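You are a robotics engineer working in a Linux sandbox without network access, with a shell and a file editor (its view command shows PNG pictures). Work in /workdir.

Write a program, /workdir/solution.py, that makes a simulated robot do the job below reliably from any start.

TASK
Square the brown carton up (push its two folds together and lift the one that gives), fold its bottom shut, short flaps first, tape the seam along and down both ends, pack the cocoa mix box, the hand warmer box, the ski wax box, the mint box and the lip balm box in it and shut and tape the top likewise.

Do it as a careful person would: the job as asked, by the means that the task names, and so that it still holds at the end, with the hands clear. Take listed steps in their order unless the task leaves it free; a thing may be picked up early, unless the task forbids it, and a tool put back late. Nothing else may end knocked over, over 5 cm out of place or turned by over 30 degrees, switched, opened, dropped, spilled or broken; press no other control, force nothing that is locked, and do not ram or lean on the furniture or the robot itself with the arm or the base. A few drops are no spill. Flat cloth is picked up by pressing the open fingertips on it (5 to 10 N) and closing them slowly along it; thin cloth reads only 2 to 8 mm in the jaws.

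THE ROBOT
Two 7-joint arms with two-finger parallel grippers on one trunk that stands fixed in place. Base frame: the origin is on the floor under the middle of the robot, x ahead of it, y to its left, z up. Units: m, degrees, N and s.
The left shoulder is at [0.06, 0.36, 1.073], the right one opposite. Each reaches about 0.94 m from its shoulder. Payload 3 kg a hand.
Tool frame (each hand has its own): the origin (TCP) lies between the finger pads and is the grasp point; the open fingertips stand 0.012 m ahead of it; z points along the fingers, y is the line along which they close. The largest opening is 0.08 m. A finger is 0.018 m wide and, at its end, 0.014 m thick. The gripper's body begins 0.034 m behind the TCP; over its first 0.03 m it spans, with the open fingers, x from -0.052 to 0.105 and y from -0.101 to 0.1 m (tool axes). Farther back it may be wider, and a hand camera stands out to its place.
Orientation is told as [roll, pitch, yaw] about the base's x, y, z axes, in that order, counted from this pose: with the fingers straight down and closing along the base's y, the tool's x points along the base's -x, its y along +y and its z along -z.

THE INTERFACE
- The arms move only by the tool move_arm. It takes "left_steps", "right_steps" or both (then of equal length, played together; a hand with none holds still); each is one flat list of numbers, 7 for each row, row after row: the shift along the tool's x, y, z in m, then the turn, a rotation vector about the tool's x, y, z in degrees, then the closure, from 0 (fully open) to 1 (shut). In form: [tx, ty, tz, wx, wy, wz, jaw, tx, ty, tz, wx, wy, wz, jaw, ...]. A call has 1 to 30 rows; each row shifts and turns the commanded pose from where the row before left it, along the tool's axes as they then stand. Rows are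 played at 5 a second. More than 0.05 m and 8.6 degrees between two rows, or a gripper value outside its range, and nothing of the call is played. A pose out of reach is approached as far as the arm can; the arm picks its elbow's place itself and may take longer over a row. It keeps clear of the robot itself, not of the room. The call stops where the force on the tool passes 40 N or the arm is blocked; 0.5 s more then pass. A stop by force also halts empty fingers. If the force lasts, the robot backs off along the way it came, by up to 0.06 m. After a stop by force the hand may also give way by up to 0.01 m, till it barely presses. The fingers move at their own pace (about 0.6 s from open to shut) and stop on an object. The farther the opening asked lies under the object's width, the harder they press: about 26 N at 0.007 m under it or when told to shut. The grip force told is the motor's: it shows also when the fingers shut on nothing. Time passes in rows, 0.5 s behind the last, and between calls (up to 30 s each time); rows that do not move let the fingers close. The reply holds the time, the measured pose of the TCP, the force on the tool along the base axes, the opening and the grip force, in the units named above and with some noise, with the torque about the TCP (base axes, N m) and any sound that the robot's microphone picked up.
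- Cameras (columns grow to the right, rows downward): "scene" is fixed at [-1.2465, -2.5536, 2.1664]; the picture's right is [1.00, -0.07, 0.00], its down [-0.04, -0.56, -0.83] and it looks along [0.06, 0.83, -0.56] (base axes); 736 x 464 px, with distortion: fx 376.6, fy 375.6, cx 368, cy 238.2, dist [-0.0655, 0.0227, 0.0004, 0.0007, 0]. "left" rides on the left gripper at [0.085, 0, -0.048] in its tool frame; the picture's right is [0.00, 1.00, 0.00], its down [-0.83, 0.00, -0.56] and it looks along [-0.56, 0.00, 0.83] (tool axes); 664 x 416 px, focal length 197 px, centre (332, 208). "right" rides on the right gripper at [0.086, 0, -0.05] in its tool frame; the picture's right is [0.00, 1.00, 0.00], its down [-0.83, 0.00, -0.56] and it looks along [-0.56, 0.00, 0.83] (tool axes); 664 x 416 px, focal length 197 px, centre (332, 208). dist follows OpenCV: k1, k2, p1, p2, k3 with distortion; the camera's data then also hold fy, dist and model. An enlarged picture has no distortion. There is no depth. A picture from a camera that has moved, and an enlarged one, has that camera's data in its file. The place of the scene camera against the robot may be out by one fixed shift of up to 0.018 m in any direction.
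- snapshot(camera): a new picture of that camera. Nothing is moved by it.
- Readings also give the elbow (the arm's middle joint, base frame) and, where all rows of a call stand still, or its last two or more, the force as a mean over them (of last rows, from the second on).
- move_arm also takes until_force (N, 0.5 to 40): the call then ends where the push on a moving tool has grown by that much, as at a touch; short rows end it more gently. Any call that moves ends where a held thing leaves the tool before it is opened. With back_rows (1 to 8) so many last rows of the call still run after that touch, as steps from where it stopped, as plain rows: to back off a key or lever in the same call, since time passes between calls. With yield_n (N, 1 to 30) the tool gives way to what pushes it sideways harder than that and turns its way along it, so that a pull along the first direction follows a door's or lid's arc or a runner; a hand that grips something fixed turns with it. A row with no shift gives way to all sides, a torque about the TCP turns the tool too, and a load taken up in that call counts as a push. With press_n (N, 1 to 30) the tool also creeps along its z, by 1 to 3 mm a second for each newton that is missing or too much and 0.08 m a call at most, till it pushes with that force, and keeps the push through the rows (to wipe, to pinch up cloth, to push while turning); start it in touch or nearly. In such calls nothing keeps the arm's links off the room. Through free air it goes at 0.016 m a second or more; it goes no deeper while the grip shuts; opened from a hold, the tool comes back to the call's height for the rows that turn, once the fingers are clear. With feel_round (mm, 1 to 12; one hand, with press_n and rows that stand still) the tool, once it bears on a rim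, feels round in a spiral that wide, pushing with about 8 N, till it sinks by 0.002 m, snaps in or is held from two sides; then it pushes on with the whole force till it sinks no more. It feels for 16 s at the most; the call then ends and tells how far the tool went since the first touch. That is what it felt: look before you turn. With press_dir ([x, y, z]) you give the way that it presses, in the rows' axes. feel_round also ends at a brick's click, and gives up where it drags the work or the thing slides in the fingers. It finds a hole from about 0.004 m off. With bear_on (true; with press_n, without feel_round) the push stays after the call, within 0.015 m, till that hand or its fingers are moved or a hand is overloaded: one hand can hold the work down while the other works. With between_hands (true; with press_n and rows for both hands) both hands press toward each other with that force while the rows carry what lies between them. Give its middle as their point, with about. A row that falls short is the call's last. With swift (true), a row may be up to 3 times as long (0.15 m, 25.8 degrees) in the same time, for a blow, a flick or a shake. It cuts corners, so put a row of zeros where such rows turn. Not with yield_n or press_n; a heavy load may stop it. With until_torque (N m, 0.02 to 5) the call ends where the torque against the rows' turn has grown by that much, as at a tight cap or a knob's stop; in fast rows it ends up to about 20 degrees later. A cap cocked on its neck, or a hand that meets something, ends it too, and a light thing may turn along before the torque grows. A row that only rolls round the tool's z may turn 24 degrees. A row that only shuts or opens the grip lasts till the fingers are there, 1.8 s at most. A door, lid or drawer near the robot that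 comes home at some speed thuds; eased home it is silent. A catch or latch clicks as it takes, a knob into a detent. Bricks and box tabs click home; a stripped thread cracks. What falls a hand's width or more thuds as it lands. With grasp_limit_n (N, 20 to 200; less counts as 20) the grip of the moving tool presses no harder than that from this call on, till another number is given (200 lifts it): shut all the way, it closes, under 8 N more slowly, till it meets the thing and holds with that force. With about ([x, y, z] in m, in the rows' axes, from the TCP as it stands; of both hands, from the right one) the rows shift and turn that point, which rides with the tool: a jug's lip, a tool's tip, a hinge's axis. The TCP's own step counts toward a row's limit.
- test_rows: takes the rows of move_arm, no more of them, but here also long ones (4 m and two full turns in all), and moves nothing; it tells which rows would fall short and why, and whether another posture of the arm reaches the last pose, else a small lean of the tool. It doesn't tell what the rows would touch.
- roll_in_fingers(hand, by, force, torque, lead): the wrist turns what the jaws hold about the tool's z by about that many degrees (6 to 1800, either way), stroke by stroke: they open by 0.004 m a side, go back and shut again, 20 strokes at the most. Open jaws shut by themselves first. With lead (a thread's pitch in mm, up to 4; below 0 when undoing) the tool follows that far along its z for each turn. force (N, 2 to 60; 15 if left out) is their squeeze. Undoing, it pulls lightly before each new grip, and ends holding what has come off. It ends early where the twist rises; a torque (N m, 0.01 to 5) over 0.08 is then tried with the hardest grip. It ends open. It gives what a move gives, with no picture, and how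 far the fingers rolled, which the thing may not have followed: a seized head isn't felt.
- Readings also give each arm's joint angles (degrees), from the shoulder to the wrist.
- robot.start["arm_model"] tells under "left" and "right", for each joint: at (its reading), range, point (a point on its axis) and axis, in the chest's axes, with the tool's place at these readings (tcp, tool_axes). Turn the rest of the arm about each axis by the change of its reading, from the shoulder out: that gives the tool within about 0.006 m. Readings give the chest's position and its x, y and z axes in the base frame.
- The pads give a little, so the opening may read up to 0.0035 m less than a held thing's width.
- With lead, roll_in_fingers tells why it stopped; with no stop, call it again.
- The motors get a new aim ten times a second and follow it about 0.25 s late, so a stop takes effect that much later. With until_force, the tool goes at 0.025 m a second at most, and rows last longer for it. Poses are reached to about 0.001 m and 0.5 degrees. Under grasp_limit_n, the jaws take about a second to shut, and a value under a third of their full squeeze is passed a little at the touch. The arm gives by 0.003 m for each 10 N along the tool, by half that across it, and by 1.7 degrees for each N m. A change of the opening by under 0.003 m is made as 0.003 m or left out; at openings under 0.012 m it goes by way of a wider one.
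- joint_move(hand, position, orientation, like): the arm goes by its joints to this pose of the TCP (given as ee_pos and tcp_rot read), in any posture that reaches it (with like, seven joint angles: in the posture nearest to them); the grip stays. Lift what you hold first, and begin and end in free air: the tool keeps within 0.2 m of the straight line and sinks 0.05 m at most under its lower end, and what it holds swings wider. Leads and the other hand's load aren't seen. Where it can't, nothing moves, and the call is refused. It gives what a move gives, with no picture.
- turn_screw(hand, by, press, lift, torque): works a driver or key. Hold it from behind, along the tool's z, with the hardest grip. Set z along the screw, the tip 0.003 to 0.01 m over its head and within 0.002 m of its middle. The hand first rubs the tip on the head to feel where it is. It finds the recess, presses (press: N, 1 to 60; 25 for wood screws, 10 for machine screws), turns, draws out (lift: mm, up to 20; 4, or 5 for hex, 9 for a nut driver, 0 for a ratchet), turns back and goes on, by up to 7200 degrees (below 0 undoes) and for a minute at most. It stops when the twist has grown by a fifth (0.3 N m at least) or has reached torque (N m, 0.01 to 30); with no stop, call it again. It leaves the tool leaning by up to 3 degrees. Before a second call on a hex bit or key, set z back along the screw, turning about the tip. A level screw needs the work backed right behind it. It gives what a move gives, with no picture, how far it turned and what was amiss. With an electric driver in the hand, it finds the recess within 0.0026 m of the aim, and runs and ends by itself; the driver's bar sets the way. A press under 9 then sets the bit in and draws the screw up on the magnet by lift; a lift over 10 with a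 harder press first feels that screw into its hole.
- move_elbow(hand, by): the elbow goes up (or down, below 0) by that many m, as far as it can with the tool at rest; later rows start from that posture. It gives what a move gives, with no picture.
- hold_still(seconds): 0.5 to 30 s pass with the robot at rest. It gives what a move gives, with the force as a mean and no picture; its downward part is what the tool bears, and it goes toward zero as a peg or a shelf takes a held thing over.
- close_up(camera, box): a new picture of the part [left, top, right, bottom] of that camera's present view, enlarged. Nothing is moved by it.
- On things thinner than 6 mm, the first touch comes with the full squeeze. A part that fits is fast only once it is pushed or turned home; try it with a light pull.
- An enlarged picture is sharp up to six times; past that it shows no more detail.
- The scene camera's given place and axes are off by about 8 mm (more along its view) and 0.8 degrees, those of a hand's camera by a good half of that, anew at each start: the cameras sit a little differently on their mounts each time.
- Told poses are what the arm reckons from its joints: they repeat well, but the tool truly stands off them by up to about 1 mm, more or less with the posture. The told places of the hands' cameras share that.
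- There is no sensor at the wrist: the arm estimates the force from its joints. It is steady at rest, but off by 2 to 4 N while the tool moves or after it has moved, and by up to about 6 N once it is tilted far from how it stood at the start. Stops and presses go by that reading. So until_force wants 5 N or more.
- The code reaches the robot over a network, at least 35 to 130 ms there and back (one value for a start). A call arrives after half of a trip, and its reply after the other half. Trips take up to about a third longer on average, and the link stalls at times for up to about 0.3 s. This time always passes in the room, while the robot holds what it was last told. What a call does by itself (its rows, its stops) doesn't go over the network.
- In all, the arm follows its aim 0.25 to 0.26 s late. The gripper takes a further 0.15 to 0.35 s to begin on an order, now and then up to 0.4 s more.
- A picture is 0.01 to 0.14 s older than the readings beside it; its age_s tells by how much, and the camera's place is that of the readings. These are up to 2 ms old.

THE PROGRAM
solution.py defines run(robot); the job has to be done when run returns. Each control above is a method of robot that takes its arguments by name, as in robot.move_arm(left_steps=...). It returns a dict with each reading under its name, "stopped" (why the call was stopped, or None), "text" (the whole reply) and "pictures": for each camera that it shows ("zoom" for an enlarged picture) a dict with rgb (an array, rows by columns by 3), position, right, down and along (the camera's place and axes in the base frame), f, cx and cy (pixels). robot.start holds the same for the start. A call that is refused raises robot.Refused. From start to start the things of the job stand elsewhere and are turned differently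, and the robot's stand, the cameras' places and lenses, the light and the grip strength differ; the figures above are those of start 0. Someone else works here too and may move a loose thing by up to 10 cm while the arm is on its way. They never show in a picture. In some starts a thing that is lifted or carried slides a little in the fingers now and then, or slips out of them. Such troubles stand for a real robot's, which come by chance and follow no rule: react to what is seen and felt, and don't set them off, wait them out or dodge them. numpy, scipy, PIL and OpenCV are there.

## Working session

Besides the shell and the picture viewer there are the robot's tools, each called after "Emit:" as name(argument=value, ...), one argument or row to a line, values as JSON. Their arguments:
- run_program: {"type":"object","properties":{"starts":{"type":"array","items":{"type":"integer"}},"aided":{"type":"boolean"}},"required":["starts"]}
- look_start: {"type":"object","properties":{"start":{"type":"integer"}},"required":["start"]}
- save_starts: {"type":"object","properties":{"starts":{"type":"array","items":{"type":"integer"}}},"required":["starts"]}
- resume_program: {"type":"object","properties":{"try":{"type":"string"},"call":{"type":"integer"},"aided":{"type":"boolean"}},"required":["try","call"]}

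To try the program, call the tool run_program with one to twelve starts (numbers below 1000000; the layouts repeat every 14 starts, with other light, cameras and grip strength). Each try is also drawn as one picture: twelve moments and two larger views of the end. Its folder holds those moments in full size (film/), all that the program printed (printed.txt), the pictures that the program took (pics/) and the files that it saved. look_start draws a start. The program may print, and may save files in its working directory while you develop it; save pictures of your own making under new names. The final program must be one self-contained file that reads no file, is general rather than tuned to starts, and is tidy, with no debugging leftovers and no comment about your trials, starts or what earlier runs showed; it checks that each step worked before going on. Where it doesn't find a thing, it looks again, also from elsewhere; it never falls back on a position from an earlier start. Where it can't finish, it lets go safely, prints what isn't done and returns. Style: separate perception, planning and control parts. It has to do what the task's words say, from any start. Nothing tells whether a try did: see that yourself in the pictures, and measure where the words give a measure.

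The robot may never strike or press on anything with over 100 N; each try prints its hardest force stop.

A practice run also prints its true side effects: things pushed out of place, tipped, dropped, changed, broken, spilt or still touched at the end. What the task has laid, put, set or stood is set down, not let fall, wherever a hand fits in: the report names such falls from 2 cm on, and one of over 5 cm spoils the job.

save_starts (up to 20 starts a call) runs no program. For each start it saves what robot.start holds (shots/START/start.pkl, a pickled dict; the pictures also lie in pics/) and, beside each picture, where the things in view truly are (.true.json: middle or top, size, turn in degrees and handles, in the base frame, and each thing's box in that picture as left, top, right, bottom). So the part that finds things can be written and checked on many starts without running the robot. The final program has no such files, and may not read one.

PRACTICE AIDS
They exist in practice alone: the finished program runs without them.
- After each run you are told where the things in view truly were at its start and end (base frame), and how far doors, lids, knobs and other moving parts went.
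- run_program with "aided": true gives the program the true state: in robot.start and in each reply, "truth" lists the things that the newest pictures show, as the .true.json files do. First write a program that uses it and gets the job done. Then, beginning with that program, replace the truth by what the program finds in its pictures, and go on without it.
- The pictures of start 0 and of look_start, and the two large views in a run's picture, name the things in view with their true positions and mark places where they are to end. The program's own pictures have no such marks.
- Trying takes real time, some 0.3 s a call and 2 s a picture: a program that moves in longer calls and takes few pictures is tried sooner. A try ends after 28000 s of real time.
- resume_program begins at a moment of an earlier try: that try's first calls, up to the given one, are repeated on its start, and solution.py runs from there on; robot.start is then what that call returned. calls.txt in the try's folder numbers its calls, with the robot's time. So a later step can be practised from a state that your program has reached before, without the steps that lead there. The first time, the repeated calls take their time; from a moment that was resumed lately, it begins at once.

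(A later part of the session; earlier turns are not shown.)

```bash
cd /workdir && wc -l src/*.py && ls dev && cat dev/build.sh && cat dev/ed.py
```

```text
   160 src/1_geometry.py
   195 src/2_shapes.py
   442 src/3_perception.py
   643 src/4_planning.py
   110 src/5_control.py
   627 src/6_job.py
  2177 total
base0.py
build.sh
dv.py
ed.py
kin.py
last.sh
lay.py
m.py
mock.py
mounts.pkl
overlay_check.py
overlay_exp.py
overlay_log.py
overlay_truth.py
overlay_zoom.py
p1.py
p2.py
p3.py
p4.py
p5.py
p6.py
p7.py
plan_test.py
pt.py
pv.py
q.py
r.py
resume.py
show.sh
steps.py
sum.sh
t1.py
t2.py
t3.py
t4.py
t5.py
t6.py
t7.py
tools.py
truth.py
#!/bin/bash
# build.sh [overlay ...]
cd /workdir; cat src/[1-6]_*.py > solution.py
for o in "$@"; do cat dev/overlay_$o.py >> solution.py; done
python3 -m py_compile solution.py && wc -l solution.py
def sub(f,a,b):
    s=open(f).read(); assert s.count(a)==1,(f,a,s.count(a)); open(f,'w').write(s.replace(a,b))
def between(f,a,b,new):
    s=open(f).read(); i=s.index(a); j=s.index(b,i); open(f,'w').write(s[:i]+new+s[j:])
G,S,V,P,C,J=['/workdir/src/'+n+'.py' for n in ('1_geometry','2_shapes','3_perception','4_planning','5_control','6_job')]
```

```bash
cd /workdir && cat src/6_job.py
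```

```text
# ======================================================================================
# The job
# ======================================================================================

TRIES = 4
LEAST_RIPS = 10  # that a whole strip of tape makes as it is laid, before its end snaps


class Job:
    """The steps of the work. Each looks first, acts, and checks what came of it."""

    def __init__(self, robot):
        self.arms = Arms(robot)
        self.eyes = Eyes(robot, self.arms)
        self.scene = None
        self.held = None  # a hand, and the thing that it holds with its pose in the tool frame
        self.held_gap = None
        self.gun_home = None  # where the tape gun was taken from, until it is back
        self.upset = False  # by a trouble that has not been cleared up yet

    def steps(self):
        def shutting(end):
            return [(f"fold the short {end} flaps", self.fold_short),
                    (f"fold the long {end} flaps", self.fold_long),
                    (f"tape the {end}", self.tape),
                    (f"put the tape gun back from the {end}", self.return_gun)]

        return [("find the things", self.survey),
                ("make room for the carton", self.make_room),
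                ("square the carton up", self.square),
                ("stand the carton bottom up", lambda: self.turn_over("standing")),
                ("spread the long bottom flaps", self.spread),
                *shutting("bottom"),
                ("tip the carton on its end", lambda: self.turn_over("lying")),
                ("stand the carton upright", lambda: self.turn_over("standing")),
                ("make room for packing", self.make_room),
                ("spread the long top flaps", self.spread),
                *[(f"pack the {name}", lambda name=name: self.pack(name)) for name in GOODS],
                *shutting("top")]

    # ---- Getting about ----

    def travel(self, goals, step=0.036):
        for hand in goals:
            self.arms.resync(hand)
        load = self.held[1] if self.held and self.held[0] in goals else None
        twists = {hand: self.arms.twist(hand) for hand in goals}
        self.arms.move(transit(self.scene, self.arms.aim, twists, goals, load), step, 8)

    def park(self, *hands):
        goals = {hand: parked(hand, self.scene.table) for hand in hands}
        if any(self.arms.aim[hand].apart(goal)[0] > 0.01 for hand, goal in goals.items()):
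            self.travel(goals)

    def unwind(self):
        holding = self.held[0] if self.held else None
        for hand in SIDE:
            if hand != holding and self.arms.is_wound_up(hand):
                self.park(hand)
                self.arms.unwind(hand)

    def approach(self, plan, update):
        """Brings hands to the start of a plan, and looks from there. Plans anew for as long
        as that shows the work to lie elsewhere. Gives the rest of the paths."""
        paths = plan()
        for _ in range(5):
            self.travel({hand: path[0] for hand, path in paths.items()})
            update(self.eyes.look(*paths))
            paths = plan()
            if all(np.less(self.arms.aim[hand].apart(path[0]), (0.015, 8)).all()
                   for hand, path in paths.items()):
                self.arms.move(part(paths, 0, 1))
                return part(paths, 1)
        raise Trouble("the work does not stay where it is seen")

    def approach_carton(self, plan):
        """The plan is for the carton as seen last. If it is not there, it is looked for."""
        is_sure = False

        def update(views):
            nonlocal is_sure
            if self.held:
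                self.see_held(views)
            if not (is_sure or is_there(self.past_held(views), self.scene)):
                before = self.scene.carton
                is_sure = is_same_place(self.see_carton(), before)

        return self.approach(lambda: plan(self.scene.carton), update)

    # ---- Holding ----

    def take_hold(self, hand, thing, width, force):
        """Shuts the jaws on a thing, checks their gap, and lifts it."""
        self.held, self.held_gap = (hand, thing), width
        self.arms.grip(hand, 0.0, grasp_limit_n=force)
        if not self.is_holding():
            self.let_go(min(width + 2 * PICK_PLAY, FULL_GAP), 0.06)
            raise Trouble(f"the {thing.name} is not in the fingers")
        self.arms.move({hand: [self.arms.aim[hand] + 0.05 * Z]}, 0.012)

    def is_holding(self):
        self.arms.wait(0.5)
        return abs(self.arms.pose(self.held[0]).gap - self.held_gap) < 0.006

    def let_go(self, gap, rise):
        hand = self.held[0]
        self.arms.grip(hand, gap)
        self.held = None
        self.arms.move({hand: [self.arms.aim[hand] + rise * Z]}, 0.015)

    # ---- Looking ----

    def survey(self):
        """Finds the things, the table's height and the true places of the hands' cameras."""
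        arms = self.arms
        height = max(SHOULDER[2], *(arms.pose(hand).p[2] for hand in SIDE))
        arms.move({hand: [arms.aim[hand] + (height - arms.aim[hand].p[2]) * Z,
                          Pose((0.6, WORK_PLACE[1] + 0.24 * side, SHOULDER[2]), tool(), FULL_GAP)]
                   for hand, side in SIDE.items()}, 0.036, 8)
        self.scene, self.eyes.mounts = Scene(USUAL_TABLE), {hand: Pose() for hand in SIDE}
        views = self.eyes.look(*SIDE)
        carton = self.search("carton", lambda views: find_flat_carton(views, USUAL_TABLE), views)
        self.scene = Scene(carton.pose.p[2], carton)
        for yaw in (-25, 50, 120):
            self.travel({hand: carton.pose @ Pose((0, 0.16 * side, 0.26), tool(-side * yaw, 10), FULL_GAP)
                         for hand, side in SIDE.items()})
            views += self.eyes.look(*SIDE)
        self.scene, self.eyes.mounts = calibrated(views, self.scene)
        self.see_gun(views)
        for name in GOODS:
            self.see_box(name, views)
        self.scene, self.eyes.mounts = calibrated(views, self.scene, self.feel_table())

    def feel_table(self):
        """The table's height, by a light touch at a free spot near the carton."""
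        scene = self.scene
        spots = [Pose((x, y, scene.table + TIP), tool(), 0.0)
                 for x in np.arange(0.58, 0.8, 0.04) for y in np.arange(-0.44, 0.37, 0.04)]
        blocks = scene.blocks()
        spot = max(spots, key=lambda pose: clearance(hand_points(pose), blocks))
        hand = hand_for(spot.p)
        self.travel({hand: spot + 0.05 * Z})
        self.arms.move({hand: [spot + 0.015 * Z]})
        if not self.arms.move({hand: [spot + -0.02 * Z]}, 0.003, until_force=6):
            raise Trouble("the table is not felt where it is seen")
        table = self.arms.pose(hand).p[2] - TIP - 0.0005
        self.arms.move({hand: [spot + 0.05 * Z]}, 0.02)
        return table

    def search(self, name, find, views=()):
        """What a finder makes of these views, or else of views from ever other places."""
        found = find(views) if views else None
        views = []
        for goals in lookouts(self.scene):
            if found:
                break
            if self.held:
                goals[self.held[0]] = goals[self.held[0]].with_gap(None)
            self.travel(goals)
            views += self.past_held(self.eyes.look(*SIDE))
            found = find(views)
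        if not found:
            raise Trouble(f"the {name} is not seen")
        return found

    def expect(self, carton):
        """What the carton is about to become. Until it is seen again, it may also be as it was."""
        self.scene.instead.append(self.scene.carton)
        self.scene.carton = carton

    def see_carton(self, bends=()):
        scene = self.scene
        scene.carton = self.search("carton", lambda views: find_carton(views, scene, bends))
        scene.instead = []
        return scene.carton

    def see_box(self, name, views):
        scene = self.scene
        box = scene.loose[name] = self.search(name, lambda views: find_box(views, name, scene), views)
        inside = Box(name, scene.carton.pose.inverse() @ box.pose)
        if scene.carton.is_open() and is_inside(inside):
            scene.packed[name] = inside
            del scene.loose[name]

    def see_gun(self, views):
        self.scene.gun = self.search("tape gun", lambda views: find_gun(views, self.scene), views)

    def see_all(self, bends=()):
        self.see_carton(bends)
        self.park(*SIDE)
        views = self.eyes.look(*SIDE)
        self.see_gun(views)
        for name in list(self.scene.loose):
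            self.see_box(name, views)

    def past_held(self, views):
        """New views, knowing that a held thing hides part of them."""
        if self.held is None:
            return views
        hand, thing = self.held
        blocks = [block.placed(self.arms.pose(hand)) for block in thing.blocks()]
        return [view.behind(blocks) for view in views]

    def see_held(self, views):
        """Measures how the held thing sits in the fingers."""
        hand, thing = self.held
        pose = self.arms.pose(hand)
        seen = find_held(views, replace(thing, pose=pose @ thing.pose), pose)
        if seen is None:
            raise Trouble(f"the {thing.name} is not seen in the hand")
        self.held = hand, replace(seen, pose=pose.inverse() @ seen.pose)

    # ---- Boxes on the table ----

    def make_room(self):
        """Moves the boxes that are in the way, or could not be grasped later, to better places."""
        scene = self.scene
        for _ in range(12):
            room = needed_room(scene)
            futures = {name: packing_scene(scene, name) for name in GOODS}

            def is_clear(box, margin=0.012):
                return clearance(room, box.blocks()) > margin

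            def is_good(box, margin=0.012):
                return is_clear(box, margin) and grasp_to_pack(
                    futures[box.name], box, usual_grips()[box.name], margin)

            boxes = sorted(scene.loose.values(), key=lambda box: -box.pose.p[0])
            in_the_way = [box.name for box in boxes if not is_clear(box, 0.005)]
            awkward = [box.name for box in boxes if not is_good(box, 0.005)]
            if not (any(self.shift(name, is_good) for name in awkward)
                    or any(self.shift(name, is_clear) for name in in_the_way)):
                break
        if in_the_way:
            raise Trouble(f"the {in_the_way[0]} is in the way")

    def shift(self, name, is_good):
        """Brings a box one move nearer to lying flat at a good place, if there is a way."""
        scene, box = self.scene, self.scene.loose[name]

        def can_grasp(box):
            return any(any_grasps(scene, box))

        if toppling(scene, box):
            self.topple(name)
        elif grasp_to_move(scene, box, is_good):
            self.take_box(name, lambda box: grasp_to_move(scene, box, is_good))
            self.lay_box_down(is_good)
        elif not can_grasp(box) and dragging(scene, box, can_grasp):
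            hand, (start, shift) = self.approach_box(
                name, lambda box: dragging(scene, box, can_grasp), itemgetter(0))
            self.drag(hand, start, shift, force=8)
            scene.loose[name] = Box(name, scene.loose[name].pose + shift)
            self.see_box(name, self.eyes.look(hand))
        else:
            return False
        return True

    def approach_box(self, name, plan, first_pose):
        """Brings the nearer hand over a box. Gives that hand, and the plan for the box."""
        plans = []

        def paths():
            box = self.scene.loose[name]
            plans.append((hand_for(box.pose.p), plan(box)))
            hand, result = plans[-1]
            if result is None:
                raise Trouble(f"the {name} cannot be handled where it lies")
            self.park(*(other for other in SIDE if other != hand))
            return {hand: [first_pose(result) + 0.07 * Z]}

        self.approach(paths, lambda views: self.see_box(name, views))
        return plans[-1]

    def topple(self, name):
        hand, way = self.approach_box(name, lambda box: toppling(self.scene, box), itemgetter(0))
        self.arms.move({hand: way[:1]}, 0.01)
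        self.arms.move({hand: way[1:]}, 0.005)
        self.arms.move({hand: [way[-1] + 0.1 * Z]}, 0.02)
        self.see_box(name, self.eyes.look(hand))

    def drag(self, hand, start, shift, force):
        arms = self.arms
        arms.move({hand: [start + 0.004 * Z]}, 0.01, until_force=8)
        down = dict(press_n=force, press_dir=(-Z @ start.R).tolist())
        arms.move({hand: [arms.aim[hand]] * 8 + [arms.aim[hand] + shift]}, 0.007, **down)
        arms.move({hand: [arms.aim[hand] + 0.09 * Z]}, 0.015)

    def take_box(self, name, plan):
        arms = self.arms
        hand, (grasp, held) = self.approach_box(name, plan, itemgetter(0))
        arms.move({hand: [grasp]}, 0.01)
        self.scene.loose[name] = Box(name, grasp @ held.pose)
        self.take_hold(hand, held, np.abs(held.pose.R[1]) @ held.size, force=20)

    def lay_box_down(self, is_good):
        hand, box = self.held
        old = self.scene.loose[box.name].pose

        def plan():
            release = (laying_down(self.scene, hand, self.held[1], old, is_good)
                       or laying_down(self.scene, hand, self.held[1], old, lambda box: True))
            if release is None:
                raise Trouble(f"there is no room for the {box.name}")
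            return release

        self.travel({hand: plan().with_gap(0.0) + 0.04 * Z})
        self.see_held(self.eyes.look(hand))
        release = plan()
        if release.apart(self.arms.aim[hand])[0] > 0.05:
            self.travel({hand: release.with_gap(0.0) + 0.04 * Z})
        self.arms.move({hand: [release.with_gap(0.0) + height * Z for height in (0.04, 0.001)]}, 0.007)
        self.scene.loose[box.name] = Box(box.name, release @ self.held[1].pose)
        self.let_go(release.gap, 0.08)
        self.see_box(box.name, self.eyes.look(hand))

    # ---- The carton ----

    def square(self):
        arms = self.arms
        if self.scene.carton.stance == "flat":
            arms.move(self.approach_carton(lambda carton: part(squaring(carton)[0][0], 0, 2)), 0.012)
            (together, over, back, leave), squared = squaring(self.scene.carton)
            self.expect(replace(self.scene.carton, skew=70))
            self.expect(squared)
            arms.move(part(together, 2), 0.002)
            arms.move(over, 0.012, 8)
            arms.wait(10)  # card keeps more of a fold that is held for a while
            arms.move(back, 0.012, 8)
            arms.move(leave, 0.012)
        if self.see_carton().stance != "lying" or abs(self.scene.carton.skew) > 25:
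            raise Trouble("the carton has not stayed square")

    def carry(self, plan):
        self.approach_carton(lambda carton: plan(carton)[0][0][0])
        stages, result = plan(self.scene.carton)
        self.expect(result)
        for paths, step in stages[1:]:
            self.arms.move(paths, step)
        self.see_carton()

    def turn_over(self, stance):
        if self.scene.carton.stance != stance:
            self.carry(turning_over)
        if self.scene.carton.stance != stance:
            raise Trouble("the carton has not turned over")

    def centre(self):
        """Only at the work place are both ends of the carton within reach."""
        for _ in range(2):
            off = self.scene.carton.pose.apart(work_pose(self.scene.table))
            if np.greater(off, (0.011, 2.5)).any():
                self.carry(centring)

    def spread(self):
        self.centre()
        paths = self.approach_carton(spreading)
        self.expect(self.scene.carton.bent(LONG_FLAPS, SPREAD))
        self.arms.move(part(paths, 0, -1))
        self.arms.wait(10)
        self.arms.move(part(paths, -1), 0.02)
        if self.see_carton(LONG_FLAPS).flaps[LONG_FLAPS].max() > -45:
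            raise Trouble("the long flaps have not stayed spread")

    def fold_short(self):
        paths = self.approach_carton(folding_short)
        self.expect(self.scene.carton.bent(SHORT_FLAPS, 60))
        self.arms.move(part(paths, 0, 1), 0.012)
        self.arms.move(part(paths, 1, -1), 0.006)
        self.arms.wait(12)
        self.arms.move(part(paths, -1), 0.02)
        if self.see_carton(SHORT_FLAPS).flaps[SHORT_FLAPS].min() < 50:
            raise Trouble("the short flaps have not stayed folded")

    def fold_long(self):
        """The short flaps are held down until the first long flap lies on them."""
        arms = self.arms
        self.park("left")
        hold = self.approach_carton(holding_short)
        arms.move(part(hold, 0, 1))
        carton, folds = self.scene.carton, {}
        for hand, number in zip(SIDE, LONG_FLAPS):
            folds.update(folding_long(carton, hand))
            self.travel({hand: folds[hand][0]})
            arms.move({hand: folds[hand][1:-1]})
            self.expect(self.scene.carton.bent([number, *SHORT_FLAPS], (42, 87, 87)))
            if hand == "left":
                arms.move(part(hold, 1), 0.02)
        arms.wait(10)
        arms.move(part(folds, -1), 0.015)
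        if self.see_carton(LONG_FLAPS).flaps[LONG_FLAPS].min() < 28:
            raise Trouble("the long flaps have not stayed folded")

    # ---- Taping ----

    def tape(self):
        """The left hand holds the flaps shut while the right one draws the gun over them."""
        arms, scene = self.arms, self.scene
        self.ready_gun()
        self.centre()
        self.park("right")
        arms.move(self.approach_carton(holding_seam), 0.006)
        self.expect(scene.carton.bent(LONG_FLAPS + SHORT_FLAPS, 90))
        self.travel({"right": carton_viewpoints(scene.carton)["right"] + -0.06 * Y})
        carton = scene.carton = find_carton(self.eyes.look(*SIDE), scene) or scene.carton
        self.take_gun()
        arms.move(part(holding_seam(carton), -1), 0.004)
        self.travel({"right": self.gun_hand(GUN_READY)})
        heard = len(arms.heard)
        rips = [self.tape_far_wall(), self.tape_seam(), self.tape_near_wall()]
        arms.move(part(holding_beside_seam(carton), 5), 0.015)
        unbroken = " ".join(arms.heard[heard:]).partition("snap")[0]
        if not all(rips) or unbroken.count("rip") < LEAST_RIPS:
            raise Trouble("the tape was not heard to go on all the way")
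        for aside in (0, 0.12):
            self.travel({"left": carton_viewpoints(carton)["left"] + -aside * Y})
            views = self.eyes.look("left")
            scene.carton = find_carton(views, replace(scene, instead=[])) or carton
            if is_taped(views[0], scene.carton):
                scene.instead = []
                return
        raise Trouble("the tape is not seen on the seam")

    def gun_hand(self, key):
        return gun_at(self.scene.carton, *key) @ self.held[1].pose.inverse()

    def guide(self, keys, step):
        """Takes the gun through keys. Counts the rips that tape makes as it is laid."""
        heard = len(self.arms.heard)
        self.arms.move({"right": [self.gun_hand(key) for key in keys]}, step, 6)
        return self.arms.heard[heard:].count("rip")

    def press_roller(self, direction, force, most):
        """Feels forward until the tape sticks. Gives how far it went, and the rips."""
        heard = len(self.arms.heard)
        gone = self.arms.press("right", self.scene.carton.pose.R @ direction, force, most, sound="rip")
        return gone, self.arms.heard[heard:].count("rip")

    def tape_far_wall(self):
        keys = to_far_wall()
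        self.guide(keys[:1], 0.03)
        self.see_held(self.eyes.look("left"))  # the handle blinds the right hand's camera
        self.guide(keys, 0.012)
        gone, rips = self.press_roller(-X, 5.5, 0.026)
        for along in keys[-1][0] - gone - (0.001, 0.004, 0.007):
            rips += self.guide([(along, -TAPE_DOWN, FAR_SLOPE), (along, 0.006 - TAPE_DOWN, FAR_SLOPE)],
                               0.003)
            if rips:
                break
        return rips + self.guide([(along - 0.002, -0.004, FAR_SLOPE)], 0.005)

    def tape_seam(self):
        """Halfway along, the left hand gets out of the gun's way."""
        beside, keys = holding_beside_seam(self.scene.carton), over_far_edge()
        self.guide(keys, 0.005)
        gone, rips = self.press_roller(-Z, 8, 0.016)
        far_half, near_half = along_seam(keys[-1][1] - gone - 0.0005)
        rips += self.guide(far_half, 0.006)
        self.arms.move(part(beside, 0, 1), 0.01)
        self.arms.move(part(beside, 1, 4), 0.03, 8)
        self.arms.move(part(beside, 4, 5), 0.005)
        return rips + self.guide(near_half, 0.007)

    def tape_near_wall(self):
        along, height, slope = along_seam(0)[1][-1]
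        gone, rips = self.press_roller(X, 7, 0.016)
        along += gone + 0.0015
        rips += self.guide([(along, height, slope), (along + 0.0015, -TAPE_DOWN, slope)], 0.005)
        cut, away = cutting(along)
        self.guide(cut, 0.012)
        self.guide(away, 0.025)
        return rips

    def ready_gun(self):
        """A gun that has fallen is brought to lie so that it can be taken."""
        scene = self.scene
        for _ in range(5):
            if can_take(scene, scene.gun):
                return
            self.gun_home = self.gun_home or scene.gun.pose
            self.park("left")
            if hoisting(scene, scene.gun):
                self.swing_gun_over()
            else:
                self.drag_gun()
        raise Trouble("the tape gun does not lie so that it can be taken")

    def approach_gun(self, hand, plan):
        """Brings a hand over the first pose of the plan for the gun, and gives that plan."""
        def paths():
            poses = plan(self.scene.gun)
            if poses is None:
                raise Trouble("the tape gun cannot be handled where it lies")
            return {hand: [poses[0] + 0.08 * Z]}

        self.approach(paths, self.see_gun)
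        return plan(self.scene.gun)

    def drag_gun(self):
        scene = self.scene
        hand = hand_for(scene.gun.bulk().pose.p)
        start, shift = self.approach_gun(hand, lambda gun: dragging(
            scene, gun, lambda gun: can_take(scene, gun) or hoisting(scene, gun)))
        self.drag(hand, start, shift, force=14)
        scene.gun = Gun(scene.gun.pose + shift)
        self.see_all()

    def swing_gun_over(self):
        arms, scene = self.arms, self.scene
        pinch, hanging = self.approach_gun("right", lambda gun: hoisting(scene, gun))
        way = unhoisting(scene, self.gun_home, np.sign(pinch.R[:, 1] @ scene.gun.pose.R[:, 1]))
        arms.move({"right": [pinch]}, 0.01)
        arms.grip("right", 0.0, grasp_limit_n=20)
        arms.move({"right": [hanging]}, 0.015)
        self.travel({"right": way[0]}, step=0.015)
        arms.move({"right": way}, 0.012)
        arms.grip("right", pinch.gap)
        arms.move({"right": [arms.aim["right"] + 0.08 * Z]}, 0.015)
        self.see_all()

    def take_gun(self):
        arms = self.arms
        paths = self.approach(lambda: taking_gun(self.scene.gun), self.see_gun)
        arms.move(part(paths, 0, 2), 0.012)
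        arms.move(part(paths, 2, 3), 0.002)
        arms.move(part(paths, 3), 0.001, until_force=10)
        arms.move({"right": [arms.aim["right"] + 0.0015 * Z]})
        self.gun_home = self.gun_home or self.scene.gun.pose
        sunk = arms.pose("right").p[2] - self.scene.gun.pose.p[2] - GUN_GRIP.p[2]
        self.take_hold("right", Gun((GUN_GRIP + sunk * Z).inverse()), HANDLE.size[1], force=200)

    def return_gun(self):
        if self.gun_home is None:
            return
        arms = self.arms
        if self.held is None:
            self.ready_gun()
            self.take_gun()
        down = self.gun_home @ self.held[1].pose.inverse()
        self.travel({"right": down + 0.05 * Z})
        arms.move({"right": [down + 0.015 * Z]})
        if arms.move({"right": [down]}, 0.002, until_force=8):
            arms.move({"right": [arms.aim["right"] + 0.001 * Z]})
        self.scene.gun = Gun(self.gun_home)
        self.let_go(0.048, 0.08)
        self.see_gun(self.eyes.look("right"))
        if np.greater(self.scene.gun.pose.apart(self.gun_home), (0.025, 12)).any():
            raise Trouble("the tape gun does not lie where it belongs")
        self.gun_home = None

    # ---- Packing ----

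    def pack(self, name):
        arms, scene = self.arms, self.scene
        if name in scene.packed:
            return
        slot, grips = slot_and_grips(scene.packed, name)
        for _ in range(4):
            if grasp_to_pack(scene, scene.loose[name], grips):
                break
            self.shift(name, lambda box: grasp_to_pack(scene, box, grips, 0.012))
        self.take_box(name, lambda box: grasp_to_pack(scene, box, grips))
        hand, box = self.held

        def plan(carton):
            release = setting_down(scene.packed, slot, self.held[1])[0]
            if release is None:
                raise Trouble(f"the {name} cannot be lowered into the carton as it is held")
            release = carton.pose @ release.with_gap(0.0)
            return {hand: [release + 0.14 * Z, release + 0.03 * Z, release]}

        paths = self.approach_carton(plan)
        arms.move(part(paths, 0, 1), 0.012)
        arms.move(part(paths, 1), 0.004)
        scene.loose[name] = Box(name, scene.carton.pose @ slot + box.size[2] / 2 * Z)
        self.let_go(box.size[1] + RELEASE_PLAY, 0.13)
        self.see_box(name, self.eyes.look(hand))
        if name not in scene.packed:
            raise Trouble(f"the {name} does not lie well in the carton")

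    # ---- After a trouble ----

    def recover(self):
        """Draws the hands off, puts down what they hold, and finds everything anew."""
        arms, scene = self.arms, self.scene
        scene.missed = arms.missed
        if self.held and not self.is_holding():
            self.held = None
        for hand in ("right", "left"):  # tape that is still on the gun must not lift the carton
            arms.resync(hand)
            rise = scene.table + 0.26 - hand_points(arms.pose(hand))[:, 2].min()
            if rise > 0:
                arms.move({hand: [arms.aim[hand] + 0.02 * Z]}, 0.005)
                arms.move({hand: [arms.aim[hand] + min(rise, 0.2) * Z]}, 0.02)
        if self.held and isinstance(self.held[1], Gun):
            self.return_gun()
        elif self.held:
            self.lay_box_down(lambda box: True)
        self.see_all(LONG_FLAPS + SHORT_FLAPS)

    def attempt(self, what, step):
        """Tells if a step was done, in at most a few tries."""
        for _ in range(TRIES):
            try:
                if self.upset:
                    self.recover()
                    self.upset = False
                if step != self.survey:
                    self.unwind()
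                step()
                return True
            except Trouble as trouble:
                print(f"Trying to {what}: {trouble}.")
                self.upset = step != self.survey
        return False


def run(robot):
    job = Job(robot)
    steps = job.steps()
    for index, (what, step) in enumerate(steps):
        if not job.attempt(what, step):
            job.attempt("let go", lambda: None)
            print("Not done: " + "; ".join(what for what, _ in steps[index:]) + ".")
            return
    job.attempt("take the hands away", lambda: job.park(*SIDE))
```

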